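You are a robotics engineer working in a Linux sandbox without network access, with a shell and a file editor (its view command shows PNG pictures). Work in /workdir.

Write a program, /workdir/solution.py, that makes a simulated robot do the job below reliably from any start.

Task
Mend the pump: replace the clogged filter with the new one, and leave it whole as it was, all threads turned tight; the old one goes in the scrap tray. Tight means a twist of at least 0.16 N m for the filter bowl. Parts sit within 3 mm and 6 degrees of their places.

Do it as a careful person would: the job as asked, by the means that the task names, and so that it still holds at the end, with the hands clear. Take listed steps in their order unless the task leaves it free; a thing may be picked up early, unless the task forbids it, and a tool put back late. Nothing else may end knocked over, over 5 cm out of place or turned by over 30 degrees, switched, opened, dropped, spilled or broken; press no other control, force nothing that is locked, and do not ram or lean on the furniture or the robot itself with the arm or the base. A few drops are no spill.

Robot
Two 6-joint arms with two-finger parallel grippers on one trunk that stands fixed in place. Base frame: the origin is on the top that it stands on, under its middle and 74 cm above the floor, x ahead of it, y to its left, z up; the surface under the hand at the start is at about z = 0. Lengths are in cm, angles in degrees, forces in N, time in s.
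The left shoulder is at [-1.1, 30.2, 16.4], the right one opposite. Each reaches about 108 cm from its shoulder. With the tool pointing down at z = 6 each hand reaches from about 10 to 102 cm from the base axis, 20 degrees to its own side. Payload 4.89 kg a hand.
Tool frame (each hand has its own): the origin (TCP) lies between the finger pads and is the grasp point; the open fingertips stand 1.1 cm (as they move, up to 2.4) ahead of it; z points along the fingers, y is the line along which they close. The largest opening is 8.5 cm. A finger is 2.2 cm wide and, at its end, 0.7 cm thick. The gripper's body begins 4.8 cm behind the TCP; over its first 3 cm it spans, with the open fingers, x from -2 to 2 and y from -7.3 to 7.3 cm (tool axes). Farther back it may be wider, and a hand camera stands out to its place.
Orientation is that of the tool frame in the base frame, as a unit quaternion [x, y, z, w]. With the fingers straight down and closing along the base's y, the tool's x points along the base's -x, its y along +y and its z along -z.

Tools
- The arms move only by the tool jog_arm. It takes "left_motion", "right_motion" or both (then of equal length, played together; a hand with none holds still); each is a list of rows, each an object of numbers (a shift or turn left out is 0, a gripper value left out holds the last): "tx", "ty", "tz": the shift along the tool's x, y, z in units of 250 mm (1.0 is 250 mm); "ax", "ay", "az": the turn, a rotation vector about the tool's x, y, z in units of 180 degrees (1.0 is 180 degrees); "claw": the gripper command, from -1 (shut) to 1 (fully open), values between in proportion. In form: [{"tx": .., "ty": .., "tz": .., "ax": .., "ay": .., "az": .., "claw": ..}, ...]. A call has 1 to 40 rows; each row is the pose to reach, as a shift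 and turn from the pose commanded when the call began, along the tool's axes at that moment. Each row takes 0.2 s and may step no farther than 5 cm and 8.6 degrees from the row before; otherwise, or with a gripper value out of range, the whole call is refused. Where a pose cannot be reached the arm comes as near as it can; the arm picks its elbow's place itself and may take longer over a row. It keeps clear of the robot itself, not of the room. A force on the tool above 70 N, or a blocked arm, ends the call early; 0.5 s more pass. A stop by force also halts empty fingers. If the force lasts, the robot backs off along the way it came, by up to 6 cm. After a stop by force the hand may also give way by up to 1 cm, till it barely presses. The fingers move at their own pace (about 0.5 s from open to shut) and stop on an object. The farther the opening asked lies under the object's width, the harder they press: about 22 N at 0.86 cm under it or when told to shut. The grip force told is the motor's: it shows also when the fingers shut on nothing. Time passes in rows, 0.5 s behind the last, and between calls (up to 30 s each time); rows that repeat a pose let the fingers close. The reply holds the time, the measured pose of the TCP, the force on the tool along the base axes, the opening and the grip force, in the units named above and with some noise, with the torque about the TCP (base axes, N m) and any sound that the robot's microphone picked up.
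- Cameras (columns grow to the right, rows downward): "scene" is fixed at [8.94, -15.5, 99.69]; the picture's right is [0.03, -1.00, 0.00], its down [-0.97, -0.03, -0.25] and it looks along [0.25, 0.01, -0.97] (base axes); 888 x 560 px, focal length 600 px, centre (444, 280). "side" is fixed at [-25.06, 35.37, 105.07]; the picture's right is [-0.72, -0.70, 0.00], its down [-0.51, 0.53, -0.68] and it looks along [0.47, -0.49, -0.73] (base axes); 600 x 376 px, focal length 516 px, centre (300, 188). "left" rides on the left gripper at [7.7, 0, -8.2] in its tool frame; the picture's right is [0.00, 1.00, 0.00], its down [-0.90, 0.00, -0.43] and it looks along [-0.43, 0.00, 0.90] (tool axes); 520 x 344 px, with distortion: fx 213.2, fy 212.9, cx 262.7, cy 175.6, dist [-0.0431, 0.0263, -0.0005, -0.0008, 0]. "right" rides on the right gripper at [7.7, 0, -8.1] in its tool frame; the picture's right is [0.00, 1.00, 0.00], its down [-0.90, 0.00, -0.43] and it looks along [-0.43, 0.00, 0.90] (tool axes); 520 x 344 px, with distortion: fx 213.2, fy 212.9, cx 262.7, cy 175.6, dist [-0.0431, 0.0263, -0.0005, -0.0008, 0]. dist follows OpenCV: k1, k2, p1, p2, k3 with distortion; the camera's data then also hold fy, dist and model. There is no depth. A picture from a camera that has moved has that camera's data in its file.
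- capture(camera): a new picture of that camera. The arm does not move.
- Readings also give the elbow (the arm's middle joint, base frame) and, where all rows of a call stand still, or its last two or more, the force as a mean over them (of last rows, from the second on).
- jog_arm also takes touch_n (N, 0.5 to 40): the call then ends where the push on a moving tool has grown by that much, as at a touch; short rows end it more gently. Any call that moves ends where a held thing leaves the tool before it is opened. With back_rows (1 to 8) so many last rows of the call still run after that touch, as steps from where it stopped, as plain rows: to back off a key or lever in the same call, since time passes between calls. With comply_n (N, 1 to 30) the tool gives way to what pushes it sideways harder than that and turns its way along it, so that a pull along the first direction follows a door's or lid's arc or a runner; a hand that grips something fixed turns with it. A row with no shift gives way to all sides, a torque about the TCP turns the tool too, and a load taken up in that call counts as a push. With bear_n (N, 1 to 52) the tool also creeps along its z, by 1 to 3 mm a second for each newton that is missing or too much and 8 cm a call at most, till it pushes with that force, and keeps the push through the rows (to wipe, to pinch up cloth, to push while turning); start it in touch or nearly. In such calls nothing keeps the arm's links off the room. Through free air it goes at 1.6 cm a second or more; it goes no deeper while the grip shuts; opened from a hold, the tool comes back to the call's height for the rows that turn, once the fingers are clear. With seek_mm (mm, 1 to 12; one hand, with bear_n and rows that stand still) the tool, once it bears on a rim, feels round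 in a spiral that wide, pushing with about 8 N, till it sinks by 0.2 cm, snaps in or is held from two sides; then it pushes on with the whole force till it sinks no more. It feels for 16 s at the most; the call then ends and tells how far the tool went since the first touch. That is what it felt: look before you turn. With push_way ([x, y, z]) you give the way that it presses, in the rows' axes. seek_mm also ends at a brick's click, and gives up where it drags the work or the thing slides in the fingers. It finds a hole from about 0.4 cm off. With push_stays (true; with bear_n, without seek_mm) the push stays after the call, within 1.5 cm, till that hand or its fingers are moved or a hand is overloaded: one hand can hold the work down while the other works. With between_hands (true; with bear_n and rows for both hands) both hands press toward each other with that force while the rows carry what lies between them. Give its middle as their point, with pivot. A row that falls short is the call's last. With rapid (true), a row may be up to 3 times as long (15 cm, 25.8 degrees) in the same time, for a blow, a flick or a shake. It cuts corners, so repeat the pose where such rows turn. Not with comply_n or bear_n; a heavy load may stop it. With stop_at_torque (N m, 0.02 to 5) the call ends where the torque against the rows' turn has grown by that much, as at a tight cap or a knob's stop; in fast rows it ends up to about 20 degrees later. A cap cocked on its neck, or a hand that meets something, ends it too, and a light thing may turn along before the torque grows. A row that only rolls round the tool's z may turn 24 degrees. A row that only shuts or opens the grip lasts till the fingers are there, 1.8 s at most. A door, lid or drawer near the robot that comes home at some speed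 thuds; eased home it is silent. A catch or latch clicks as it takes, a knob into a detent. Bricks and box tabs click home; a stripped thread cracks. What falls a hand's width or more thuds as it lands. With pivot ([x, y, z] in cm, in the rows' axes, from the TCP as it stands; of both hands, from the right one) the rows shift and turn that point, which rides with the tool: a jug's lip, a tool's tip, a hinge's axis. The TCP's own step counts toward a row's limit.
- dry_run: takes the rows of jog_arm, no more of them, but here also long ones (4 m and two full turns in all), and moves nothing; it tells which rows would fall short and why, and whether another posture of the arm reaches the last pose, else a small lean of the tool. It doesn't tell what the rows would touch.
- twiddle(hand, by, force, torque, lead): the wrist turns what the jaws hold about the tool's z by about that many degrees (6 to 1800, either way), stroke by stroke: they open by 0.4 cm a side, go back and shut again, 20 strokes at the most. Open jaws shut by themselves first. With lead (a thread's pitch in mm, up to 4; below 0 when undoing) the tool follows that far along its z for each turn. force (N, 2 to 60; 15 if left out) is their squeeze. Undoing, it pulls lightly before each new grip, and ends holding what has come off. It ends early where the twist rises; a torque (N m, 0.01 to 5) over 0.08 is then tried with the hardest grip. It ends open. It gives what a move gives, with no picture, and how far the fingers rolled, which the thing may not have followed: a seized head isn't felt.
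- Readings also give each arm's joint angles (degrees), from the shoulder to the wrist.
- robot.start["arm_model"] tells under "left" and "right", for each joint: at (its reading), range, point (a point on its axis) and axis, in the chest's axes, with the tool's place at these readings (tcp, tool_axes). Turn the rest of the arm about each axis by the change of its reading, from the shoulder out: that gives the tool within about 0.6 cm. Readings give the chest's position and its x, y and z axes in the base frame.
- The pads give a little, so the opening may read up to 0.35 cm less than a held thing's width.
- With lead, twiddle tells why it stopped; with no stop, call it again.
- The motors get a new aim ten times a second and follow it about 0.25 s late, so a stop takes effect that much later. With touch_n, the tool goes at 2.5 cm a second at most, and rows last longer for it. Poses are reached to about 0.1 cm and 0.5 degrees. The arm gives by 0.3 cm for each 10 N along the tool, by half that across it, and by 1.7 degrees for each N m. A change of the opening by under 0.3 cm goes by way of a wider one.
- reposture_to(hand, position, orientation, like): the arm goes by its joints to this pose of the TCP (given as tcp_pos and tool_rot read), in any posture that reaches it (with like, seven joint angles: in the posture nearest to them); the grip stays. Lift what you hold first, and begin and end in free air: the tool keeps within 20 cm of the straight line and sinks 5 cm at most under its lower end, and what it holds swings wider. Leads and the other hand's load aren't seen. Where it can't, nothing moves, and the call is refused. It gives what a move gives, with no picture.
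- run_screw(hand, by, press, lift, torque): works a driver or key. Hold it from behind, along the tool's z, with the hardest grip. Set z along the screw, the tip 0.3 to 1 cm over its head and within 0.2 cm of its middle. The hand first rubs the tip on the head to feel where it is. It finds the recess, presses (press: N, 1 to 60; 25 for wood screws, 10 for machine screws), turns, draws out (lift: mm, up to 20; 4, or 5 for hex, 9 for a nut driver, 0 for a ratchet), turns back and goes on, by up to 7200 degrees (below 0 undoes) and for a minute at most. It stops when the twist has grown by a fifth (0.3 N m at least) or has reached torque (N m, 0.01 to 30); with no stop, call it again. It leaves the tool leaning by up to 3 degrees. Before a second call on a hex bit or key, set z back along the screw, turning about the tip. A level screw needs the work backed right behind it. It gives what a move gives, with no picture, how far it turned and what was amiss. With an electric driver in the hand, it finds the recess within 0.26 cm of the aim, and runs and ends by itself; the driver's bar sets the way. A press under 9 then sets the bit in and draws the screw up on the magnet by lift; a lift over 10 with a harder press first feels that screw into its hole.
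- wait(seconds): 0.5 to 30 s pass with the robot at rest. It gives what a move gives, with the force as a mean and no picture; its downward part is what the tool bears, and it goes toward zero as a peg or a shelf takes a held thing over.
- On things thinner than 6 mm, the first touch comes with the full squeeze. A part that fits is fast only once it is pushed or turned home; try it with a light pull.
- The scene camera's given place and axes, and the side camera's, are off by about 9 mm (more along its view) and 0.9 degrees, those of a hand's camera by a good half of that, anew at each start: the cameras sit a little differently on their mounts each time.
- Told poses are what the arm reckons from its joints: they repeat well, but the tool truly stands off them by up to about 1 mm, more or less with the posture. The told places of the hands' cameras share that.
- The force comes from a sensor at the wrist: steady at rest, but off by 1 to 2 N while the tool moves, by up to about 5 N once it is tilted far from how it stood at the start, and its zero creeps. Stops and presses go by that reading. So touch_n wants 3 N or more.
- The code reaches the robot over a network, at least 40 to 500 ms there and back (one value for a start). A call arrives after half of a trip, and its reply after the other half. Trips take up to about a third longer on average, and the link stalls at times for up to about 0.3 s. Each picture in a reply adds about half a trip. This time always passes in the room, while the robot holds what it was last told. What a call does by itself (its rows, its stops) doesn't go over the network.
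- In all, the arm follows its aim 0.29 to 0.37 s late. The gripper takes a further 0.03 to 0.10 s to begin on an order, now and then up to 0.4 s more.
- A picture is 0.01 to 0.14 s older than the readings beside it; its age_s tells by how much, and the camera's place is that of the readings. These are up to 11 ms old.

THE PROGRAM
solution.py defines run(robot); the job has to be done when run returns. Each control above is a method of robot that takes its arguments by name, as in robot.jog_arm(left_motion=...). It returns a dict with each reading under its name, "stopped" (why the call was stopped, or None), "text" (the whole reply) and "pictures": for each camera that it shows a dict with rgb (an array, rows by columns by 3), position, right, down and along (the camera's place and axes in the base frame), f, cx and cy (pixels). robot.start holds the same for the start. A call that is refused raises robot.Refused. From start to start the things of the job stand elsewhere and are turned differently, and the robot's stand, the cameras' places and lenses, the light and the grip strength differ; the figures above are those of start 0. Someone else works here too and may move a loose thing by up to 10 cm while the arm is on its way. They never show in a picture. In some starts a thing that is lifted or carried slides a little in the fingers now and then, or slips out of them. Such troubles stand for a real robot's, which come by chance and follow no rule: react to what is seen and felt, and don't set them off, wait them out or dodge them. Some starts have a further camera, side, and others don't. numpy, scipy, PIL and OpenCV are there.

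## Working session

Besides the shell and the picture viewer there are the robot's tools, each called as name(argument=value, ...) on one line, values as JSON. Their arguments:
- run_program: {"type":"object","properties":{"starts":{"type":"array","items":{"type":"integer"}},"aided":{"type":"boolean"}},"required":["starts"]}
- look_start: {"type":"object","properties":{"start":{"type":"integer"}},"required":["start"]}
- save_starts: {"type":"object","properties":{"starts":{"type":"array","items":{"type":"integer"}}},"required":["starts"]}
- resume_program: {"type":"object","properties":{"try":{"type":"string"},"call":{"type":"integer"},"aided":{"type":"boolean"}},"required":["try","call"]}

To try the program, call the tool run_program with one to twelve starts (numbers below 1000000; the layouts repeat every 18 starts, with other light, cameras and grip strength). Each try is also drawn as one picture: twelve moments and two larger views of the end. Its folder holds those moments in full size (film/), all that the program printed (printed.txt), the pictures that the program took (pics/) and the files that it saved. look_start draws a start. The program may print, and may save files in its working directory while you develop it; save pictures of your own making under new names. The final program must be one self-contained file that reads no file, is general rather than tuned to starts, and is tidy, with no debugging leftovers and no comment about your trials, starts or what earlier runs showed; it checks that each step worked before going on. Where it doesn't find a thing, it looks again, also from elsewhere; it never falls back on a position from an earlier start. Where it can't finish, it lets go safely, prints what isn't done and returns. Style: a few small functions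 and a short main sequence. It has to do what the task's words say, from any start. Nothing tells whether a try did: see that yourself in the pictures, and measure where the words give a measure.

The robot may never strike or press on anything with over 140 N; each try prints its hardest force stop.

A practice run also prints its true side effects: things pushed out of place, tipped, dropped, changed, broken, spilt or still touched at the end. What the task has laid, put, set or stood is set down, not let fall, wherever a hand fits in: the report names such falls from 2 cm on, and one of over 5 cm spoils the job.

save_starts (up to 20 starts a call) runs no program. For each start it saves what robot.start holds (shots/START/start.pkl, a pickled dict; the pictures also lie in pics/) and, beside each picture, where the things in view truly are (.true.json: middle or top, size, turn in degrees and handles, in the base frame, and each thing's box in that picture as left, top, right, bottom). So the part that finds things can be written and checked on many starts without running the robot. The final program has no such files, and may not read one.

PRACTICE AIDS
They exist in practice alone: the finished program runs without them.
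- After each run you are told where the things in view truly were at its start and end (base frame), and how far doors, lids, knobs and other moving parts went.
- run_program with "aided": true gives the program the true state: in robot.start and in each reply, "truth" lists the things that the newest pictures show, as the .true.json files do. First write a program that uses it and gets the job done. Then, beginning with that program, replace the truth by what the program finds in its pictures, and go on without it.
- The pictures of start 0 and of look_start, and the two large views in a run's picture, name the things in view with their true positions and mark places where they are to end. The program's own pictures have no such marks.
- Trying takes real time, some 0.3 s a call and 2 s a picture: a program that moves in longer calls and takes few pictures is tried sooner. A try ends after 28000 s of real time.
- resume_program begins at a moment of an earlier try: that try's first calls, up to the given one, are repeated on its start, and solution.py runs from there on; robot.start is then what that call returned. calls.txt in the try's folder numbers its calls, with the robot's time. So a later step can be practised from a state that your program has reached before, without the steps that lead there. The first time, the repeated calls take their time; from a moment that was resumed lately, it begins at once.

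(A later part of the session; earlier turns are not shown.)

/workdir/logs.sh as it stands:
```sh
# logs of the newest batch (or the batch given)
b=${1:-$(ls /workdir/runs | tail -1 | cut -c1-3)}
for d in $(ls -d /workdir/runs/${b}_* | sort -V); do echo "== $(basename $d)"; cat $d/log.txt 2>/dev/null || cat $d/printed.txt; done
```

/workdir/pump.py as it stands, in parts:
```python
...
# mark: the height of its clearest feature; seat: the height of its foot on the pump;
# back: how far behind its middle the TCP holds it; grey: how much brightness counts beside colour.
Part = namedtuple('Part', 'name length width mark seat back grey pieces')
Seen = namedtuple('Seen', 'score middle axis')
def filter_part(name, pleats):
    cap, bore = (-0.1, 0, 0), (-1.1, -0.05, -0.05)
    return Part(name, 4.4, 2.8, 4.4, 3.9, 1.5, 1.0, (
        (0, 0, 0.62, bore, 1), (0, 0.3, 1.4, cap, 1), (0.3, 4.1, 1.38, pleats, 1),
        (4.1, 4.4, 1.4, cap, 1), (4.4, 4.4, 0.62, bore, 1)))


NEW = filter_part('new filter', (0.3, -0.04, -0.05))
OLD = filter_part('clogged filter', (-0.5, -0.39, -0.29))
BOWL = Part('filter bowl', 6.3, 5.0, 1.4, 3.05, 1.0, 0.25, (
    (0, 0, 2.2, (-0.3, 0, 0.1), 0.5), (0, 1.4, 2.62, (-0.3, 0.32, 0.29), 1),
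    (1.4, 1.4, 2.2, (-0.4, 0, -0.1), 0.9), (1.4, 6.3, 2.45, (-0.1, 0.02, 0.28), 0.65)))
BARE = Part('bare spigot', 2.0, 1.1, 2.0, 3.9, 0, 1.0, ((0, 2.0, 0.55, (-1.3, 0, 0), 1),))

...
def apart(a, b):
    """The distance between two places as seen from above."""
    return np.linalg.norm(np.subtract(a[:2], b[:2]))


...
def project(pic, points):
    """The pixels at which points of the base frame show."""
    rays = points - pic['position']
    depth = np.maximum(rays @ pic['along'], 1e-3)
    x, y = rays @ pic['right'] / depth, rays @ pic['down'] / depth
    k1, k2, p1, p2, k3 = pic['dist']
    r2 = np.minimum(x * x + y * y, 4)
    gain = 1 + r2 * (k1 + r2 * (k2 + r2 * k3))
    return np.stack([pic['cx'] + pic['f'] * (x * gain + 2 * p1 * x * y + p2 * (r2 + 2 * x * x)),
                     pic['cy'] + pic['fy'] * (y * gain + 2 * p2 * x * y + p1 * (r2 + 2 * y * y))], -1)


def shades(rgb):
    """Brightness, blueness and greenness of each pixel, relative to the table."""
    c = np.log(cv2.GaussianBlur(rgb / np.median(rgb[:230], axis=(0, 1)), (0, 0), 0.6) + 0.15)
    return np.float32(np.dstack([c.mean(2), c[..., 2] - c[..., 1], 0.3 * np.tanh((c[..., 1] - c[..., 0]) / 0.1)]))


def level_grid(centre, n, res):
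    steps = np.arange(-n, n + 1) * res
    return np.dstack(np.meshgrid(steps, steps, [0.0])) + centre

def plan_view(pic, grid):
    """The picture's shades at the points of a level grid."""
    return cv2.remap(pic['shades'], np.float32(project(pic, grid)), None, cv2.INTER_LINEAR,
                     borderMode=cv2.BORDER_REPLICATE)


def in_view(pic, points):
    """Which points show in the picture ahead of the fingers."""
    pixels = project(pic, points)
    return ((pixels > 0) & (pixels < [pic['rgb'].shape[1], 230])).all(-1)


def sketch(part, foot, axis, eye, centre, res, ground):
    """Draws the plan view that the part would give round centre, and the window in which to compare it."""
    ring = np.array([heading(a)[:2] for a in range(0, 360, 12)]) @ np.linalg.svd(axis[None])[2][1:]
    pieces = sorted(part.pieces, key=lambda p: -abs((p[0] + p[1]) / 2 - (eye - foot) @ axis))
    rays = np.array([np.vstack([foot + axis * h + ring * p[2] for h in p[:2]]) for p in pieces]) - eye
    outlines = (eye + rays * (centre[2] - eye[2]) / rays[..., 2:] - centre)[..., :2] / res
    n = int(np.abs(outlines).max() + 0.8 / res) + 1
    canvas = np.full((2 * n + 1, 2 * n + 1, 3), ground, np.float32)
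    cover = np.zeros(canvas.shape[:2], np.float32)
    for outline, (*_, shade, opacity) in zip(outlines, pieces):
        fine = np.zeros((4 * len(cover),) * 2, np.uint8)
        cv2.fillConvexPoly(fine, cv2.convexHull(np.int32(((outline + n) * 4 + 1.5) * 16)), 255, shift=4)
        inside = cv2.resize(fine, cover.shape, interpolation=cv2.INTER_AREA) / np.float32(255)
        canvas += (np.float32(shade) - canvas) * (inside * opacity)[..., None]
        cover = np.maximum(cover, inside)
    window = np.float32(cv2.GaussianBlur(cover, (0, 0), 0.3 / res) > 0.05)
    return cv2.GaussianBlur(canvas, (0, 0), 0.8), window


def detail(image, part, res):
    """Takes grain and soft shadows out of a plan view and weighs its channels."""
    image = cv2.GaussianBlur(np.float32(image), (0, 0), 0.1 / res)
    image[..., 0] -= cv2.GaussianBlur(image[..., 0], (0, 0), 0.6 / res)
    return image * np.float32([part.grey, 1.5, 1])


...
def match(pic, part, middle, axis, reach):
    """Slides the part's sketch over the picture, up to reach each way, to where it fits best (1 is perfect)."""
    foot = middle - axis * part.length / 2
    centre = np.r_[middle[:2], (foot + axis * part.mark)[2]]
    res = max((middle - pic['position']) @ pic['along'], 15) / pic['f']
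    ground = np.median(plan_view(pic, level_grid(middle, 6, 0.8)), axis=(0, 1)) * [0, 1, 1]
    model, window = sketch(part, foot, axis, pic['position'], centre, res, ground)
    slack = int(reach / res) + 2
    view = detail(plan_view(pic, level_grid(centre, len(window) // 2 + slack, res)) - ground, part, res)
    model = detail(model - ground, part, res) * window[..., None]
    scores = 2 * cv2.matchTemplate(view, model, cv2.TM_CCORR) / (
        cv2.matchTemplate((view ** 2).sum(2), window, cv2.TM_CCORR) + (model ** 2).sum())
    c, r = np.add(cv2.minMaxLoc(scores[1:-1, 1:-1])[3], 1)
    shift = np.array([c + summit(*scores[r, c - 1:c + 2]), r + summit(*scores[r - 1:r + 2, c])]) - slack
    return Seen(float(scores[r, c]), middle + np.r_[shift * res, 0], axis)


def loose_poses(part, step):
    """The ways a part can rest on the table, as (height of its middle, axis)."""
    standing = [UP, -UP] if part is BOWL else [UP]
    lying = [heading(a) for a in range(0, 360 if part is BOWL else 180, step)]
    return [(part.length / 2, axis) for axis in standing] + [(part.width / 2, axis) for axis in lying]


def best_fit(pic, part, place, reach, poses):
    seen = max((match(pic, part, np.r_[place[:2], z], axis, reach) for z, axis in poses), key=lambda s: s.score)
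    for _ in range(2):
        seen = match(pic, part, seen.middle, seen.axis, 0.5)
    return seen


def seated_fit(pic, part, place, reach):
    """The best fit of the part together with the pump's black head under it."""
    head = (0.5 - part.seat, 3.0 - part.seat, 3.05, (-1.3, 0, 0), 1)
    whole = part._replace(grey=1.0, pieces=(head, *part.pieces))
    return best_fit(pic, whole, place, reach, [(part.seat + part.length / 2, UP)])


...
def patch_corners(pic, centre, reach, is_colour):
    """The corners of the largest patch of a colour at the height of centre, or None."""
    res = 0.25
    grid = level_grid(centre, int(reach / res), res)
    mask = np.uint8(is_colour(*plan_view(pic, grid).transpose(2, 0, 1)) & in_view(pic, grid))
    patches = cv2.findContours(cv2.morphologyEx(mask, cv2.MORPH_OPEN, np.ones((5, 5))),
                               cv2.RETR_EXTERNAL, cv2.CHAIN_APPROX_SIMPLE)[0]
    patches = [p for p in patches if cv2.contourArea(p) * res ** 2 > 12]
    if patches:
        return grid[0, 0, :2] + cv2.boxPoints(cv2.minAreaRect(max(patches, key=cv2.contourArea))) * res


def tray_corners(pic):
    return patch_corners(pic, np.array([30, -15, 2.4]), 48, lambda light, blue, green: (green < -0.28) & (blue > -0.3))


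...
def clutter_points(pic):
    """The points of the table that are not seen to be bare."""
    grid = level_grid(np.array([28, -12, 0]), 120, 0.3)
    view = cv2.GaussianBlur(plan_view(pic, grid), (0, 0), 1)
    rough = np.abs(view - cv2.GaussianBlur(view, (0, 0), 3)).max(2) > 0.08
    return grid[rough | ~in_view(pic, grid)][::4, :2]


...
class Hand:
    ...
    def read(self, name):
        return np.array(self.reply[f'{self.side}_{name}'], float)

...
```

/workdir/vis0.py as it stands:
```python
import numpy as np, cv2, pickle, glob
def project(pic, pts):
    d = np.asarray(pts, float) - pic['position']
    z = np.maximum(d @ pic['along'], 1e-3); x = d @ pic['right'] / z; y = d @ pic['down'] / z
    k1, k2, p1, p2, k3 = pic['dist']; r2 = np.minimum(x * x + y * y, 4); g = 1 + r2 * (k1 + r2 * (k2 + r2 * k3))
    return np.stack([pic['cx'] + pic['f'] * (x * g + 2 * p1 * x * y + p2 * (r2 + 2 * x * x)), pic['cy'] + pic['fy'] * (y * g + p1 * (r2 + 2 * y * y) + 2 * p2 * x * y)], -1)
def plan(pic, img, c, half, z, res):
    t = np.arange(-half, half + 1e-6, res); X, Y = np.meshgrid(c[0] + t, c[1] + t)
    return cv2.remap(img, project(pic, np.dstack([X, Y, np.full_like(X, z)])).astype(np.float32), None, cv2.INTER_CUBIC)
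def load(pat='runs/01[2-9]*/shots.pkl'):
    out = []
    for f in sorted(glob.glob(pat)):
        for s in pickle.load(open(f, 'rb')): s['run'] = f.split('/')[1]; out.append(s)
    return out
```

```bash
cd /workdir; sh logs.sh 018 | grep -v -e 'feel_top' -e centre_on -e SOUND -e '^END' | sed 's/ft hand).*\[\(.*\)/ \1/' | cut -c1-190; cat /tmp/scen.json
```

```text
== 018_start16
SCENARIO {'drop': [['filter', 1, 0.15, 5]]}
   [48 125s] filter bowl: [27.5, -16.0, 13.0]->[28.3, -13.4, 13.1] tilt 0->5 in hand [-0.1, 0.0, 1.1]->[-0.1, -0.0, 1.1] open 4.85->4.85
   [49 126s] filter bowl: [28.3, -13.4, 13.1]->[34.0, -1.3, 3.7] tilt 5->172 in hand [-0.1, -0.0, 1.1]->[-13.6, -4.1, 9.3] open 4.85->8.51
   [50 128s] filter bowl: [34.0, -1.3, 3.7]->[33.9, -0.8, 3.2] tilt 172->180 in hand [-13.6, -4.1, 9.3]->[-14.2, -4.0, 9.8] open 8.51->0.0
remove_bowl: TEST DROP
[58 136s] look filter bowl NONE near [ 28.24 -13.36] truth [33.9, -0.8, 3.2] tilt 180
   [81 191s] filter bowl: [32.0, 1.7, 4.9]->[33.4, 2.5, 5.4] tilt 180->90 in hand [0.1, 0.0, 1.2]->[0.0, -0.0, 1.2] open 5.21->5.21
   [84 198s] filter bowl: [33.4, 2.5, 2.6]->[33.0, 3.3, 2.6] tilt 90->93 in hand [-0.0, -0.0, 1.2]->[0.0, -0.9, 1.3] open 5.21->7.09
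   [85 201s] filter bowl: [33.0, 3.3, 2.6]->[33.2, 3.0, 2.6] tilt 93->93 in hand [0.0, -0.9, 1.3]->[0.3, -0.6, 1.0] open 7.09->7.09
   [86 203s] filter bowl: [33.2, 3.0, 2.6]->[33.5, 2.6, 2.6] tilt 93->93 in hand [0.3, -0.6, 1.0]->[0.3, -0.1, 1.0] open 7.09->5.07
   [88 209s] filter bowl: [32.2, 1.9, 5.6]->[33.3, 2.6, 6.4] tilt 93->3 in hand [0.3, -0.1, 1.0]->[0.3, -0.2, 1.1] open 5.07->5.07
   [91 216s] filter bowl: [33.4, 2.6, 3.3]->[33.3, 2.5, 3.2] tilt 3->0 in hand [0.3, -0.2, 1.0]->[0.1, -0.1, 1.0] open 5.07->7.05
   seek [ 27.39 -15.96   7.61 -57.13  -1.16]  -0.14, 0.09, 0.02]']
[195 435s] screw_tight ['N-197/7.62', 'N-197/7.30', 'Y-60/7.01', 0.19, 0.22, 0.23, 0.02, 0.29, 0.27, 0.3]
The pump is mended.
== 018_start21
SCENARIO {'drop': [['filter', 1, 0.5, 50]]}
   [48 119s] filter bowl: [27.3, -16.2, 13.2]->[28.7, -8.1, 13.5] tilt 1->50 in hand [-0.0, 0.0, 1.0]->[0.0, 0.0, 1.1] open 4.84->4.84
   [49 120s] filter bowl: [28.7, -8.1, 13.5]->[28.0, 5.6, 2.6] tilt 50->93 in hand [0.0, 0.0, 1.1]->[-17.0, 2.6, -2.1] open 4.84->8.53
remove_bowl: TEST DROP
[58 130s] look filter bowl 0.65 ax [0. 1. 0.] err [  5.23 -19.03  -0.1 ] z 10.4 yaw 82
[63 140s] look filter bowl 0.71 ax [0. 0. 1.] err [ 10.22 -20.76   0.55] z 11.5 yaw -90
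[68 147s] look filter bowl 0.59 ax [-0. -1.  0.] err [  4.97 -23.49  -0.1 ] z 10.4 yaw -30
[73 154s] look filter bowl NONE near [ 32.97 -17.89] truth [28.0, 5.6, 2.6] tilt 93
[89 180s] look filter bowl 0.90 ax [ 0.26 -0.97  0.  ] err [-0.25 -0.46 -0.1 ] z 8.0 yaw -75
   [91 186s] filter bowl: [28.0, 5.6, 2.6]->[27.6, 5.6, 2.6] tilt 93->92 in hand [0.3, 0.3, 0.9]->[0.4, -0.0, 0.9] open 7.45->4.87
   [98 200s] filter bowl: [30.7, 2.0, 2.6]->[30.1, 2.9, 2.6] tilt 92->93 in hand [0.3, -0.0, 0.9]->[0.3, -1.1, 0.9] open 4.87->7.05
   [100 205s] filter bowl: [30.0, 2.8, 2.5]->[30.8, 2.1, 2.5] tilt 92->92 in hand [0.1, -1.1, 1.2]->[0.2, -0.0, 1.4] open 7.05->4.93
   [102 210s] filter bowl: [31.5, 2.6, 6.5]->[29.9, 1.5, 5.7] tilt 92->3 in hand [0.2, -0.1, 1.4]->[0.2, 0.0, 1.4] open 4.93->4.93
   [105 216s] filter bowl: [30.0, 1.6, 3.3]->[30.0, 1.6, 3.2] tilt 3->0 in hand [0.2, -0.0, 1.3]->[0.3, -0.0, 1.4] open 4.93->6.99
   [163 296s] new filter: [19.2, -22.9, 12.7]->[27.3, -15.8, 13.0] tilt 0->0 in hand [0.3, -0.0, 1.5]->[0.3, 0.0, 1.1] open 2.73->2.67
   seek [ 27.62 -16.3    7.25 -58.     0.47]  0.29, -0.1, -1.8]']
   [174 319s] filter bowl: [30.5, 2.0, 3.2]->[36.4, -4.9, 3.2] tilt 0->0 in hand [13.8, 12.2, 10.0]->[-8.9, 1.5, 11.0] open 8.47->8.47
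[176 321s] look filter bowl 0.73 ax [ 0.71 -0.71  0.  ] err [ 0.66 -0.5  -0.7 ] z 10.4 yaw -58
[217 422s] screw_tight ['N-198/7.60', 'N-198/7.34', 'Y-52/7.18', 0.13, 0.05, 0.14, 0.21, 0.23, 0.26, 0.27, 0.3]
The pump is mended.
== 018_start29
SCENARIO {'drop': [['clog', 1, 0.08, 5], ['filter', 2, 0.3, -30]]}
   [65 143s] clogged filter: [27.5, -16.0, 12.8]->[28.6, -17.6, 12.7] tilt 0->4 in hand [-0.2, 0.0, 1.5]->[-0.2, -0.0, 1.5] open 2.75->2.75
   [66 144s] clogged filter: [28.6, -17.6, 12.7]->[29.5, -29.2, 1.4] tilt 4->90 in hand [-0.2, -0.0, 1.5]->[10.3, -2.5, 13.7] open 2.75->8.51
scrap_old_filter: TEST DROP
[75 156s] look clogged filter NONE near [ 28.52 -17.64] truth [29.5, -29.2, 1.4] tilt 90
   [142 257s] filter bowl: [36.3, 1.9, 13.2]->[34.0, -4.0, 13.2] tilt 1->30 in hand [0.3, 0.0, 1.0]->[0.2, -0.0, 1.0] open 4.88->4.88
   [143 259s] filter bowl: [34.0, -4.0, 13.2]->[34.3, -1.5, 4.1] tilt 30->47 in hand [0.2, -0.0, 1.0]->[6.4, 1.6, 7.9] open 4.88->8.48
   [144 260s] filter bowl: [34.3, -1.5, 4.1]->[28.3, -0.7, 2.6] tilt 47->93 in hand [6.4, 1.6, 7.9]->[10.6, -3.1, 7.3] open 8.48->0.0
fit_bowl: TEST DROP
[175 292s] look filter bowl 0.91 ax [0. 1. 0.] err [ 0.18 -0.53 -0.1 ] z 8.0 yaw -90
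   [188 321s] filter bowl: [30.5, 2.0, 5.7]->[31.2, 2.4, 6.7] tilt 92->2 in hand [0.5, -0.0, 0.7]->[0.5, -0.1, 0.8] open 5.28->5.28
[232 429s] screw_tight ['N-197/7.59', 'N-197/7.24', 'Y-59/7.10', 0.14, 0.15, 0.18, 0.19, 0.23, 0.24, 0.29]
The pump is mended.
== 018_start30
SCENARIO {'drop': [['new', 1, 0.95, 5]]}
   [90 178s] new filter: [27.9, 0.6, 12.7]->[27.4, -15.2, 12.8] tilt 0->5 in hand [-0.1, -0.0, 1.5]->[-0.0, -0.0, 1.4] open 2.81->2.81
   [91 179s] new filter: [27.4, -15.2, 12.8]->[25.2, -1.9, 1.4] tilt 5->90 in hand [-0.0, -0.0, 1.4]->[-7.4, 11.8, 12.2] open 2.81->8.52
   [92 181s] new filter: [25.2, -1.9, 1.4]->[26.3, 0.6, 1.4] tilt 90->90 in hand [-7.4, 11.8, 12.2]->[-9.8, 13.1, 12.0] open 8.52->0.0
fit_new_filter: TEST DROP
[100 188s] look new filter NONE near [ 27.47 -15.14] truth [26.3, 0.6, 1.4] tilt 90
[110 201s] look new filter 0.59 ax [-0.87  0.5   0.  ] err [-0.24  0.    0.  ] z 10.3 yaw -30
[113 204s] look new filter NONE near [26.06  0.6 ] truth [26.3, 0.6, 1.4] tilt 90
fit_new_filter: the new filter has moved
[121 212s] look new filter NONE near [26.07  0.6 ] truth [26.3, 0.6, 1.4] tilt 90
fit_new_filter: the new filter has moved
[126 217s] look new filter 0.59 ax [-0.87  0.5   0.  ] err [-0.24 -0.01  0.  ] z 10.4 yaw -30
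[129 220s] look new filter NONE near [26.06  0.59] truth [26.3, 0.6, 1.4] tilt 90
fit_new_filter: the new filter has moved
[134 225s] look new filter 0.59 ax [-0.87  0.5   0.  ] err [-0.26  0.03  0.  ] z 10.4 yaw -30
[137 228s] look new filter NONE near [26.04  0.63] truth [26.3, 0.6, 1.4] tilt 90
fit_new_filter: the new filter has moved
Not done: fit_new_filter, fit_bowl, stand_back
== 018_start31
SCENARIO {'drop': [['new', 1, 0.7, 35]]}
   [87 150s] clogged filter: [27.4, -16.0, 12.7]->[39.3, -44.4, 12.8] tilt 0->12 in hand [0.0, -0.0, 1.5]->[0.1, -0.0, 1.5] open 2.76->2.76
   [92 159s] clogged filter: [39.4, -44.5, 2.8]->[40.2, -44.7, 2.6] tilt 12->0 in hand [-0.0, 0.0, 1.6]->[-0.8, -0.1, 1.9] open 2.76->4.83
[151 187s] look new filter 0.80 ax [0. 0. 1.] err [ 0.21 -0.53  0.  ] z 8.2 yaw -53
   [153 192s] new filter: [27.5, 10.0, 2.2]->[27.3, 9.8, 2.2] tilt 0->0 in hand [0.3, 0.2, 1.5]->[0.3, -0.0, 1.5] open 5.25->2.73
   [156 198s] new filter: [27.4, 9.9, 12.8]->[26.7, -7.6, 13.1] tilt 0->35 in hand [0.3, 0.0, 1.5]->[0.3, -0.0, 1.5] open 2.73->2.73
   [157 200s] new filter: [26.7, -7.6, 13.1]->[28.0, -8.8, 1.8] tilt 35->80 in hand [0.3, -0.0, 1.5]->[-7.6, 0.3, 9.7] open 2.73->8.5
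fit_new_filter: TEST DROP
[166 209s] look new filter NONE near [27.45 -8.33] truth [28.0, -8.8, 1.8] tilt 80
[173 220s] look new filter NONE near [ 46.62 -11.87] truth [28.0, -8.8, 1.8] tilt 80
[178 226s] look new filter NONE near [27.88 -8.71] truth [28.0, -8.8, 1.8] tilt 80
[186 237s] look new filter NONE near [ 46.7  -20.28] truth [28.0, -8.8, 1.8] tilt 80
[191 242s] look new filter NONE near [ 33.38 -20.17] truth [28.0, -8.8, 1.8] tilt 80
[202 260s] look new filter NONE near [ 46.65 -20.  ] truth [28.0, -8.8, 1.8] tilt 80
[210 274s] look new filter NONE near [27.91 -9.52] truth [28.0, -8.8, 1.8] tilt 80
[217 288s] look new filter NONE near [26.48 -9.7 ] truth [28.0, -8.8, 1.8] tilt 80
fit_new_filter: the new filter was not found
[222 292s] look new filter NONE near [27.45 -8.33] truth [28.0, -8.8, 1.8] tilt 80
[229 304s] look new filter NONE near [ 46.53 -11.82] truth [28.0, -8.8, 1.8] tilt 80
[234 309s] look new filter NONE near [27.87 -8.69] truth [28.0, -8.8, 1.8] tilt 80
[242 321s] look new filter NONE near [ 46.65 -20.29] truth [28.0, -8.8, 1.8] tilt 80
[253 338s] look new filter NONE near [ 46.68 -19.98] truth [28.0, -8.8, 1.8] tilt 80
[261 352s] look new filter NONE near [27.91 -9.53] truth [28.0, -8.8, 1.8] tilt 80
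[268 365s] look new filter NONE near [26.46 -9.65] truth [28.0, -8.8, 1.8] tilt 80
fit_new_filter: the new filter was not found
[273 369s] look new filter NONE near [27.45 -8.33] truth [28.0, -8.8, 1.8] tilt 80
[280 381s] look new filter NONE near [ 46.64 -11.81] truth [28.0, -8.8, 1.8] tilt 80
[285 386s] look new filter NONE near [27.88 -8.66] truth [28.0, -8.8, 1.8] tilt 80
[293 398s] look new filter NONE near [ 46.64 -20.31] truth [28.0, -8.8, 1.8] tilt 80
[298 403s] look new filter NONE near [ 33.4 -20.2] truth [28.0, -8.8, 1.8] tilt 80
[306 417s] look new filter NONE near [25.03 -9.92] truth [28.0, -8.8, 1.8] tilt 80
[314 428s] look new filter NONE near [ 46.65 -20.02] truth [28.0, -8.8, 1.8] tilt 80
[322 442s] look new filter NONE near [27.91 -9.49] truth [28.0, -8.8, 1.8] tilt 80
[330 456s] look new filter NONE near [28.06 -8.57] truth [28.0, -8.8, 1.8] tilt 80
fit_new_filter: the new filter was not found
[335 461s] look new filter NONE near [27.45 -8.33] truth [28.0, -8.8, 1.8] tilt 80
[342 472s] look new filter NONE near [ 46.5  -11.85] truth [28.0, -8.8, 1.8] tilt 80
[347 478s] look new filter NONE near [27.89 -8.68] truth [28.0, -8.8, 1.8] tilt 80
[355 489s] look new filter NONE near [ 46.66 -20.26] truth [28.0, -8.8, 1.8] tilt 80
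[366 508s] look new filter NONE near [ 46.68 -20.01] truth [28.0, -8.8, 1.8] tilt 80
[374 522s] look new filter NONE near [27.92 -9.49] truth [28.0, -8.8, 1.8] tilt 80
[382 536s] look new filter NONE near [28.1  -8.55] truth [28.0, -8.8, 1.8] tilt 80
fit_new_filter: the new filter was not found
Not done: fit_new_filter, fit_bowl, stand_back
== 018_start32
SCENARIO {'drop': [['filter', 2, 0.88]]}
   [112 237s] filter bowl: [27.3, -12.5, 13.1]->[25.9, 6.6, 3.5] tilt 0->0 in hand [-0.0, -0.0, 1.0]->[16.7, 9.2, 10.7] open 4.89->8.49
   [113 239s] filter bowl: [25.9, 6.6, 3.5]->[25.9, 6.7, 3.2] tilt 0->0 in hand [16.7, 9.2, 10.7]->[16.8, 9.2, 11.0] open 8.49->0.0
fit_bowl: TEST DROP
[121 248s] look filter bowl 0.58 ax [0. 1. 0.] err [  7.04 -18.37  -0.7 ] z 10.3 yaw -87
[126 254s] look filter bowl NONE near [ 32.94 -11.67] truth [25.9, 6.7, 3.2] tilt 0
   [145 293s] filter bowl: [25.8, 6.7, 13.3]->[27.5, -16.1, 12.8] tilt 0->0 in hand [-0.1, -0.0, 0.9]->[-0.1, 0.0, 1.4] open 4.83->4.8
   seek [ 27.43 -15.84   8.11 -57.23  -1.08]  [': [-0.01, 0.03, -0.01]']
[175 396s] screw_tight ['N-197/7.29', 'N-197/6.92', 'Y-59/6.80', 0.14, 0.12, 0.15, 0.15, 0.13, 0.22, 0.27, 0.27, 0.27, 0.29, 0.29, 0.84]
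The pump is mended.
== 018_start33
SCENARIO {'drop': [['new', 1, 0.3, -25]]}
   [72 181s] clogged filter: [37.8, -41.7, 12.7]->[37.8, -41.7, 9.0] tilt 0->0 in hand [-0.2, -0.0, 1.5]->[-0.2, 0.0, 1.2] open 2.72->2.68
   [99 219s] new filter: [23.2, -0.7, 12.7]->[25.0, -5.1, 12.9] tilt 0->25 in hand [0.1, 0.0, 1.5]->[0.1, -0.0, 1.5] open 2.79->2.79
   [100 220s] new filter: [25.0, -5.1, 12.9]->[26.1, -4.2, 2.2] tilt 25->0 in hand [0.1, -0.0, 1.5]->[3.3, -0.1, 11.8] open 2.79->8.48
fit_new_filter: TEST DROP
[165 372s] screw_tight ['N-197/7.60', 'N-197/7.19', 'Y-56/7.02', 0.11, 0.06, 0.18, 0.21, 0.15, 0.25, 0.27, 0.29]
The pump is mended.
== 018_start36
SCENARIO {'drop': [['clog', 1, 0.7, 10]]}
   [44 110s] filter bowl: [27.5, -16.0, 6.6]->[27.5, -15.8, 6.9] tilt 0->4 in hand [-0.2, -0.0, 1.2]->[-0.3, 0.0, 1.1] open 4.81->4.81
   [51 126s] filter bowl: [36.7, 10.2, 3.4]->[36.6, 9.9, 3.2] tilt 5->0 in hand [-0.3, -0.0, 1.1]->[-0.0, 0.0, 1.3] open 4.81->6.99
   [65 145s] clogged filter: [27.7, -16.1, 12.6]->[28.7, -33.3, 12.7] tilt 0->10 in hand [0.0, -0.1, 1.5]->[-0.0, -0.0, 1.6] open 2.79->2.72
   [66 146s] clogged filter: [28.7, -33.3, 12.7]->[28.6, -38.5, 1.8] tilt 10->90 in hand [-0.0, -0.0, 1.6]->[3.1, -0.6, 13.2] open 2.72->8.51
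scrap_old_filter: TEST DROP
[75 156s] look clogged filter 0.82 ax [0.5  0.87 0.  ] err [ 0.55 -0.31 -0.4 ] z 13.4 yaw 23
   [115 226s] filter bowl: [27.4, -15.8, 10.2]->[27.4, -15.9, 6.9] tilt 0->3 in hand [0.3, 0.1, 1.0]->[0.3, -0.0, 1.1] open 4.85->4.81
   [116 227s] filter bowl: [27.4, -15.9, 6.9]->[27.5, -16.0, 6.8] tilt 3->0 in hand [0.3, -0.0, 1.1]->[0.1, 0.0, 1.2] open 4.81->6.99
[133 287s] screw_tight ['N-197/7.62', 'N-197/7.25', 'Y-70/7.03', 0.21, 0.25, 0.29]
The pump is mended.
[{"drop": [["clog", 1, 0.95, 20], ["new", 1, 0.6, -10]]}]
```

```bash
cd /workdir && cat > data.py <<'E'
import pickle,glob,numpy as np
from vis0 import load
import pump
def close_looks():
    """All close pictures with truth."""
    out=[]
    for s in load():
        if s['tag'].startswith(('lying','look')): out.append(dict(run=s['run'],tag=s['tag'],pic=s['pic'],truth=s['truth']))
    for f in sorted(glob.glob('runs/01[4-9]*/looks.pkl')+glob.glob('runs/02*/looks.pkl')):
        for s in pickle.load(open(f,'rb')):
            s['run']=f.split('/')[1]; out.append(s)
    return out
E
cat > /tmp/v.py <<'E'
import sys; sys.path.insert(0,'/workdir')
from pump import *
from data import *
S=close_looks(); ims=[]; seen={}
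for s in S:
    t=s['truth'].get('new filter')
    if not t or t['tilt']<45 or t['centre'][2]>3: continue
    p=s['pic']; c=np.array(t['centre'])
    d=np.linalg.norm(c-p['position'])
    if d>24 or not in_view(p,c): continue
    seen[s['run']]=seen.get(s['run'],0)+1
    if seen[s['run']]>(4 if s['run'][:3]=='018' else 2): continue
    u=project(p,c); im=cv2.getRectSubPix(p['rgb'],(100,100),tuple(map(float,u)))
    im=cv2.resize(np.clip(im*1.3,0,255).astype(np.uint8)[...,::-1],(250,250),interpolation=cv2.INTER_CUBIC)
    p['shades']=shades(p['rgb']); f=best_fit(p,NEW,c,1,loose_poses(NEW,15))
    cv2.putText(im,f"{s['run']} {f.score:.2f}",(3,14),0,0.5,(0,255,255),1); ims.append(im)
print(len(ims))
while len(ims)%6: ims.append(ims[0]*0)
cv2.imwrite('my/a.png',np.vstack([np.hstack(ims[i:i+6]) for i in range(0,len(ims),6)]))
E
python3 /tmp/v.py
```

```text
24
```

View /workdir/my/a.png

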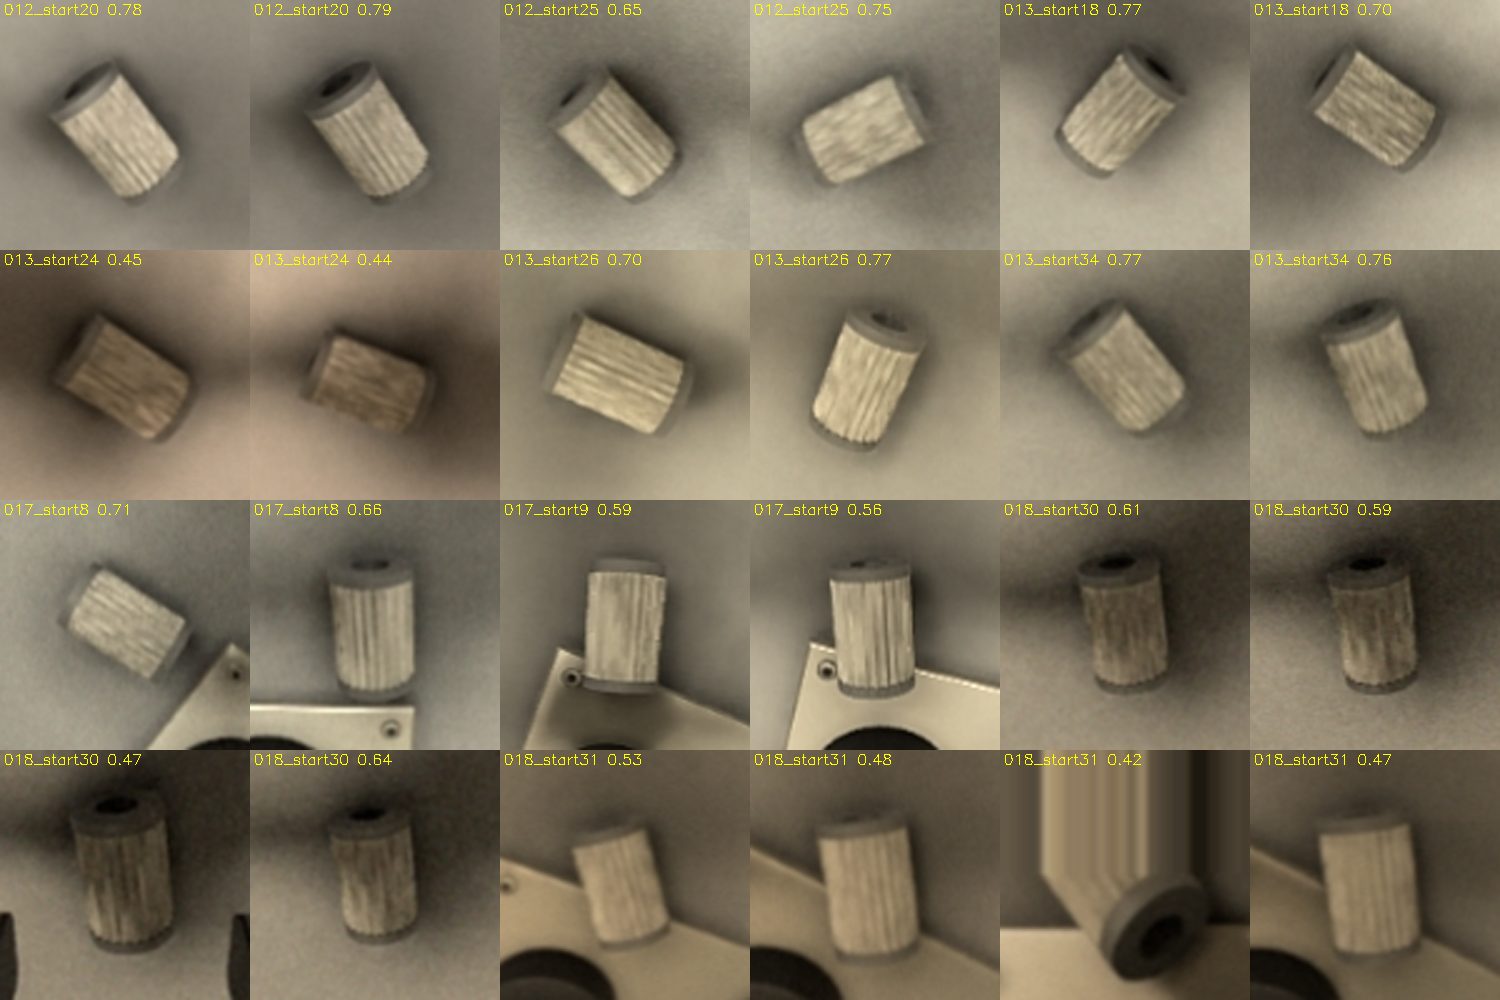

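```bash
cd /workdir && cat > /tmp/s.py <<'E'
import sys; sys.path.insert(0,'/workdir')
from pump import *
from data import *
np.set_printoptions(precision=2, suppress=True, linewidth=220)
S=close_looks()
def dim(part,g): return part._replace(pieces=tuple((a,b,r,(s[0]-g,*s[1:]),o) for a,b,r,s,o in part.pieces))
R=[];F=[];n={}
for s in S:
    t=s['truth'].get('new filter'); p=s['pic']
    if not t or p['position'][2]>26: continue
    c=np.array(t['centre']); p['shades']=shades(p['rgb'])
    look=p['position']+p['along']*(2-p['position'][2])/p['along'][2]
    if t['centre'][2]<3 and in_view(p,c) and apart(look,c)<7:
        k=(s['run'],t['tilt']>45); n[k]=n.get(k,0)+1
        if n[k]<=(4 if k[1] else 1):
            f=[best_fit(p,dim(NEW,g),c,2,loose_poses(NEW,15)) for g in (0,0.25,0.5)]
            R.append((t['tilt']>45,s['run'],[x.score for x in f],[apart(x.middle,c) for x in f]))
    elif apart(look,c)>14:
        k=(s['run'],tuple((look[:2]/4).round())); n[k]=n.get(k,0)+1
        if n[k]==1:
            f=[best_fit(p,dim(NEW,g),look,6,loose_poses(NEW,15)) for g in (0,0.5)]
            near=[min(((apart(x.middle,v['centre']),k) for k,v in s['truth'].items() if 'centre' in v)) for x in f]
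            F.append((s['run'],[(round(x.score,2),x.middle.round(0).tolist(),nn[1][:7] if nn[0]<4 else '') for x,nn in zip(f,near)]))
    del p['shades']
for r in R:
    if r[0]: print(r[1],np.array(r[2]),np.array(r[3]))
a=np.array([r[2] for r in R if not r[0]]); print('standing',len(a),a.min(0),np.median(a,0))
for i in (0,1):
    print('false',i,len(F),[(f[1][i]) for f in sorted(F,key=lambda f:-f[1][i][0]) if f[1][i][2]!='clogged'][:14])
E
time python3 /tmp/s.py
```

```text
012_start20 [0.78 0.62 0.57] [0.44 0.72 1.02]
012_start20 [0.79 0.66 0.59] [0.36 0.44 0.84]
012_start25 [0.65 0.53 0.5 ] [0.63 0.94 0.92]
012_start25 [0.75 0.56 0.45] [0.28 0.29 0.62]
013_start18 [0.77 0.72 0.61] [0.51 0.49 0.3 ]
013_start18 [0.7  0.61 0.59] [0.64 0.66 1.13]
013_start24 [0.45 0.38 0.39] [0.2  0.56 0.61]
013_start24 [0.44 0.45 0.42] [0.66 1.16 1.27]
013_start26 [0.7  0.52 0.47] [0.32 0.96 1.28]
013_start26 [0.77 0.58 0.48] [0.31 0.32 0.94]
013_start34 [0.77 0.63 0.56] [0.28 0.31 0.58]
013_start34 [0.76 0.66 0.6 ] [0.32 0.34 0.54]
017_start8 [0.71 0.52 0.47] [0.13 0.49 0.32]
017_start8 [0.66 0.5  0.44] [0.04 0.05 0.64]
017_start8 [0.62 0.52 0.46] [0.09 0.09 0.59]
017_start9 [0.59 0.37 0.34] [0.02 1.89 0.51]
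017_start9 [0.56 0.41 0.41] [0.13 0.2  0.64]
017_start9 [0.59 0.45 0.42] [0.19 0.2  0.68]
018_start30 [0.61 0.59 0.55] [0.21 0.31 0.52]
018_start30 [0.59 0.59 0.56] [0.24 0.33 0.51]
018_start30 [0.47 0.48 0.45] [0.31 0.27 0.41]
018_start30 [0.64 0.62 0.59] [0.23 0.33 0.48]
018_start31 [0.53 0.33 0.3 ] [0.32 2.25 0.89]
018_start31 [0.48 0.34 0.3 ] [0.27 2.11 0.99]
018_start31 [0.47 0.31 0.28] [0.22 1.96 0.92]
018_start31 [0.52 0.33 0.3 ] [0.22 2.19 2.14]
standing 33 [0.55 0.61 0.57] [0.8  0.77 0.71]
false 0 175 [(0.56, [32.0, -19.0, 1.0], ''), (0.55, [32.0, -20.0, 1.0], ''), (0.55, [32.0, -20.0, 1.0], ''), (0.55, [31.0, -20.0, 1.0], ''), (0.54, [31.0, -20.0, 1.0], ''), (0.54, [32.0, -20.0, 1.0], ''), (0.54, [33.0, -4.0, 2.0], ''), (0.54, [30.0, -4.0, 2.0], ''), (0.54, [30.0, -5.0, 2.0], ''), (0.54, [24.0, -12.0, 1.0], ''), (0.53, [30.0, 6.0, 2.0], ''), (0.53, [27.0, 18.0, 2.0], ''), (0.53, [24.0, 9.0, 2.0], ''), (0.53, [27.0, -4.0, 2.0], '')]
false 1 175 [(0.57, [28.0, -22.0, 1.0], ''), (0.57, [28.0, -22.0, 1.0], ''), (0.56, [31.0, -20.0, 1.0], ''), (0.55, [27.0, -23.0, 1.0], ''), (0.55, [27.0, -22.0, 1.0], ''), (0.55, [29.0, -11.0, 1.0], ''), (0.54, [28.0, -21.0, 1.0], ''), (0.54, [28.0, -11.0, 1.0], ''), (0.53, [28.0, -23.0, 1.0], ''), (0.53, [27.0, -22.0, 1.0], ''), (0.53, [28.0, -11.0, 1.0], ''), (0.53, [28.0, -11.0, 1.0], ''), (0.52, [29.0, -11.0, 1.0], ''), (0.52, [27.0, -16.0, 1.0], '')]
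real	1m37.838s
user	1m35.505s
sys	0m2.475s
```

```bash
cd /workdir && cat > /tmp/v.py <<'E'
import sys; sys.path.insert(0,'/workdir')
from pump import *
from data import *
S=close_looks(); ims=[]; seen={}
def texture(rgb):
    L=np.float32(np.log(rgb.mean(2)/np.median(rgb[:230])+0.15))
    b=np.abs(cv2.GaussianBlur(L,(0,0),0.7)-cv2.GaussianBlur(L,(0,0),1.4))
    t=cv2.medianBlur(np.uint8(np.minimum(b*4000,255)),13).astype(np.float32)
    return t
def coherence(rgb):
    L=np.float32(np.log(rgb.mean(2)/np.median(rgb[:230])+0.15))
    b=cv2.GaussianBlur(L,(0,0),0.6)-cv2.GaussianBlur(L,(0,0),1.2)
    gy,gx=np.gradient(b); z=(gx+1j*gy)**2; z=z/(np.abs(z)+np.median(np.abs(z)))
    return np.abs(cv2.GaussianBlur(z.real,(0,0),4)+1j*cv2.GaussianBlur(z.imag,(0,0),4))
for s in S:
    t=s['truth'].get('new filter')
    if not t or t['centre'][2]>3: continue
    p=s['pic']; c=np.array(t['centre'])
    d=np.linalg.norm(c-p['position'])
    if d>24 or d<16 or not in_view(p,c) or abs(project(p,c)[0]-260)>80: continue
    k=(s['run'],t['tilt']>45)
    if k in seen or k not in [('013_start24',True),('018_start30',True),('018_start31',True),('012_start25',True),('017_start9',True),('018_start30',False),('018_start31',False),('016_start10',False)]: continue
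    seen[k]=1
    u=tuple(map(float,project(p,c)))
    a=np.clip(p['rgb']*1.3,0,255).astype(np.uint8)[...,::-1]; t=texture(p['rgb']); print(k,np.median(t),t[int(u[1]),int(u[0])])
    col=[a,np.dstack([np.uint8(np.clip(t*4,0,255))]*3),np.dstack([np.uint8(np.clip(coherence(p['rgb'])*300,0,255))]*3)]
    ims.append(np.vstack([cv2.resize(cv2.getRectSubPix(np.ascontiguousarray(x),(130,130),u),(195,195)) for x in col]))
cv2.imwrite('my/a.png',np.hstack(ims))
E
python3 /tmp/v.py
```

```text
('012_start25', True) 15.0 110.0
('013_start24', True) 10.0 48.0
('016_start10', False) 7.0 107.0
('017_start9', True) 8.0 56.0
('018_start30', False) 26.0 228.0
('018_start30', True) 23.0 85.0
('018_start31', False) 10.0 76.0
('018_start31', True) 11.0 42.0
```

View /workdir/my/a.png

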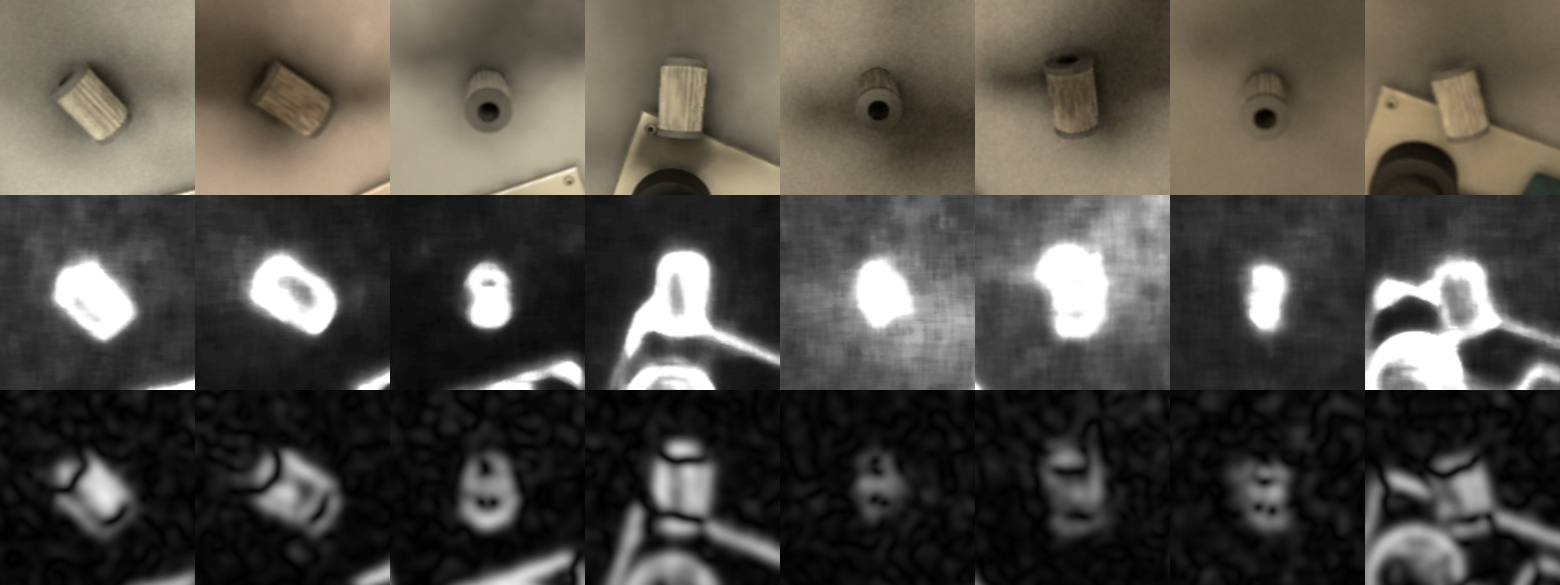

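```bash
cd /workdir && cp pump.py my/pump_v2.py && python3 - <<'E'
s=open('pump.py').read()
def rep(a,b,n=1):
    global s
    assert s.count(a)==n,(a,s.count(a))
    s=s.replace(a,b)
rep('''# back: how far behind its middle the TCP holds it; grey: how much brightness counts beside colour.
Part = namedtuple('Part', 'name length width mark seat back grey pieces')''','''# back: how far behind its middle the TCP holds it; weights: how much each channel of shades() counts.
Part = namedtuple('Part', 'name length width mark seat back weights pieces')''')
rep("3.9, 1.5, 1.0, (","3.9, 1.5, (1, 1.5, 1, 0.15), (")
rep("3.05, 1.0, 0.25, (","3.05, 1.0, (0.25, 1.5, 1, 0), (")
rep("3.9, 0, 1.0, (","3.9, 0, None, (")
rep("grey=1.0,","weights=(1, 1.5, 1, 0),")
rep("np.float32([part.grey, 1.5, 1])","np.float32(part.weights)")
rep('''def shades(rgb):
    """Brightness, blueness and greenness of each pixel, relative to the table."""
    c = np.log(cv2.GaussianBlur(rgb / np.median(rgb[:230], axis=(0, 1)), (0, 0), 0.6) + 0.15)
    return np.float32(np.dstack([c.mean(2), c[..., 2] - c[..., 1], 0.3 * np.tanh((c[..., 1] - c[..., 0]) / 0.1)]))
''','''def shades(rgb):
    """Brightness, blueness, greenness and roughness of each pixel, relative to the table."""
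    c = np.log(cv2.GaussianBlur(rgb / np.median(rgb[:230], axis=(0, 1)), (0, 0), 0.6) + 0.15)
    light = c.mean(2)
    ripple = np.abs(light - cv2.GaussianBlur(light, (0, 0), 1.2))
    rough = cv2.medianBlur(np.uint8(np.minimum(ripple / np.median(ripple[:230]) * 20, 255)), 11) / 20
    return np.float32(np.dstack([light, c[..., 2] - c[..., 1], 0.3 * np.tanh((c[..., 1] - c[..., 0]) / 0.1),
                                 np.clip(rough / 2 - 0.7, 0, 1)]))
''')
rep("2 * n + 1, 3), ground","2 * n + 1, 4), ground")
rep("(np.float32(shade) - canvas)","(np.float32([*shade, 1]) - canvas)")
rep("* [0, 1, 1]","* [0, 1, 1, 0]")
rep("plan_view(pic, grid).transpose(2, 0, 1))","plan_view(pic, grid).transpose(2, 0, 1)[1:3])")
rep("lambda light, blue, green","lambda blue, green",2)
rep("view = cv2.GaussianBlur(plan_view(pic, grid), (0, 0), 1)","view = cv2.GaussianBlur(plan_view(pic, grid)[..., :3], (0, 0), 1)")
open('pump.py','w').write(s)
E
cat > /tmp/s.py <<'E'
import sys; sys.path.insert(0,'/workdir')
from pump import *
from data import *
np.set_printoptions(precision=2, suppress=True, linewidth=220)
S=close_looks()
W=[float(x) for x in sys.argv[1:]]
V=[NEW._replace(weights=(1,1.5,1,w)) for w in W]
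R=[];F=[];n={}
for s in S:
    t=s['truth'].get('new filter'); p=s['pic']
    if not t or p['position'][2]>26: continue
    c=np.array(t['centre'])
    look=p['position']+p['along']*(2-p['position'][2])/p['along'][2]
    if t['centre'][2]<3 and in_view(p,c) and apart(look,c)<7:
        k=(s['run'],t['tilt']>45); n[k]=n.get(k,0)+1
        if n[k]<=(4 if k[1] else 2):
            p['shades']=shades(p['rgb'])
            f=[best_fit(p,v,c,2,loose_poses(NEW,15)) for v in V]
            R.append((t['tilt']>45,s['run'],[x.score for x in f],[apart(x.middle,c) for x in f],[apart(x.middle,f[0].middle) for x in f],[x.axis[2] for x in f]))
    elif apart(look,c)>14:
        k=(s['run'],tuple((look[:2]/6).round())); n[k]=n.get(k,0)+1
        if n[k]==1:
            p['shades']=shades(p['rgb'])
            f=[best_fit(p,v,look,6,loose_poses(NEW,15)) for v in V]
            near=[min(((apart(x.middle,v['centre']),k) for k,v in s['truth'].items() if 'centre' in v)) for x in f]
            F.append((s['run'],[(round(x.score,2),x.middle.round(0).astype(int).tolist(),nn[1][:7] if nn[0]<4 else '',int(project(p,x.middle)[1])) for x,nn in zip(f,near)]))
    p.pop('shades',None)
for ly in (True,False):
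    a=np.array([r[2:] for r in R if r[0]==ly]); print('lying' if ly else 'standing',len(a),'\n lowest',np.sort(a[:,0],0)[:6].T.tolist().__repr__()[:0],np.sort(a[:,0],0)[:6].T,'\n med',np.median(a[:,0],0),'err',a[:,1].mean(0),'shift max',a[:,2].max(0),'upright',a[:,3].sum(0))
for i in range(len(V)):
    print('false',W[i],len(F),[(f[1][i]) for f in sorted(F,key=lambda f:-f[1][i][0]) if f[1][i][2]!='clogged'][:8])
E
time python3 /tmp/s.py 0 0.1 0.17 0.25
```

```text
lying 26 
 lowest  [[0.44 0.45 0.47 0.47 0.48 0.52]
 [0.55 0.55 0.56 0.56 0.58 0.6 ]
 [0.64 0.64 0.65 0.67 0.67 0.67]
 [0.7  0.72 0.73 0.73 0.74 0.76]] 
 med [0.63 0.69 0.75 0.81] err [0.29 0.3  0.3  0.31] shift max [0.   0.08 0.16 0.2 ] upright [0. 0. 0. 0.]
standing 58 
 lowest  [[0.55 0.57 0.62 0.64 0.66 0.66]
 [0.61 0.62 0.66 0.68 0.68 0.69]
 [0.68 0.69 0.72 0.72 0.73 0.74]
 [0.74 0.75 0.77 0.77 0.78 0.78]] 
 med [0.8  0.82 0.84 0.86] err [0.21 0.21 0.21 0.21] shift max [0.   0.01 0.03 0.06] upright [58. 58. 58. 58.]
false 0.0 152 [(0.56, [32, -19, 1], '', 168), (0.55, [32, -20, 1], '', 167), (0.55, [32, -20, 1], '', 168), (0.55, [31, -20, 1], '', 151), (0.54, [31, -20, 1], '', 165), (0.54, [32, -20, 1], '', 168), (0.54, [33, -4, 2], '', 205), (0.54, [30, -4, 2], '', 199)]
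false 0.1 152 [(0.57, [24, -11, 1], '', 153), (0.57, [24, -12, 1], '', 155), (0.54, [33, -4, 2], '', 205), (0.54, [24, -12, 1], '', 157), (0.54, [30, -4, 2], '', 200), (0.54, [30, -5, 2], '', 201), (0.53, [30, 6, 2], '', 197), (0.53, [27, 18, 2], '', 208)]
false 0.17 152 [(0.61, [25, -12, 1], '', 167), (0.61, [24, -12, 1], '', 156), (0.6, [24, -11, 1], '', 153), (0.6, [24, -11, 1], '', 177), (0.59, [25, -12, 1], '', 157), (0.59, [24, -11, 1], '', 152), (0.59, [24, -12, 1], '', 157), (0.59, [25, -12, 1], '', 177)]
false 0.25 152 [(0.68, [24, -11, 1], '', 177), (0.67, [25, -12, 1], '', 177), (0.66, [25, -12, 1], '', 167), (0.65, [24, -12, 1], '', 157), (0.64, [25, -11, 1], '', 158), (0.64, [22, -10, 1], '', 204), (0.63, [24, -11, 1], '', 154), (0.63, [36, -32, 1], '', 243)]
real	3m41.744s
user	3m39.656s
sys	0m2.129s
```

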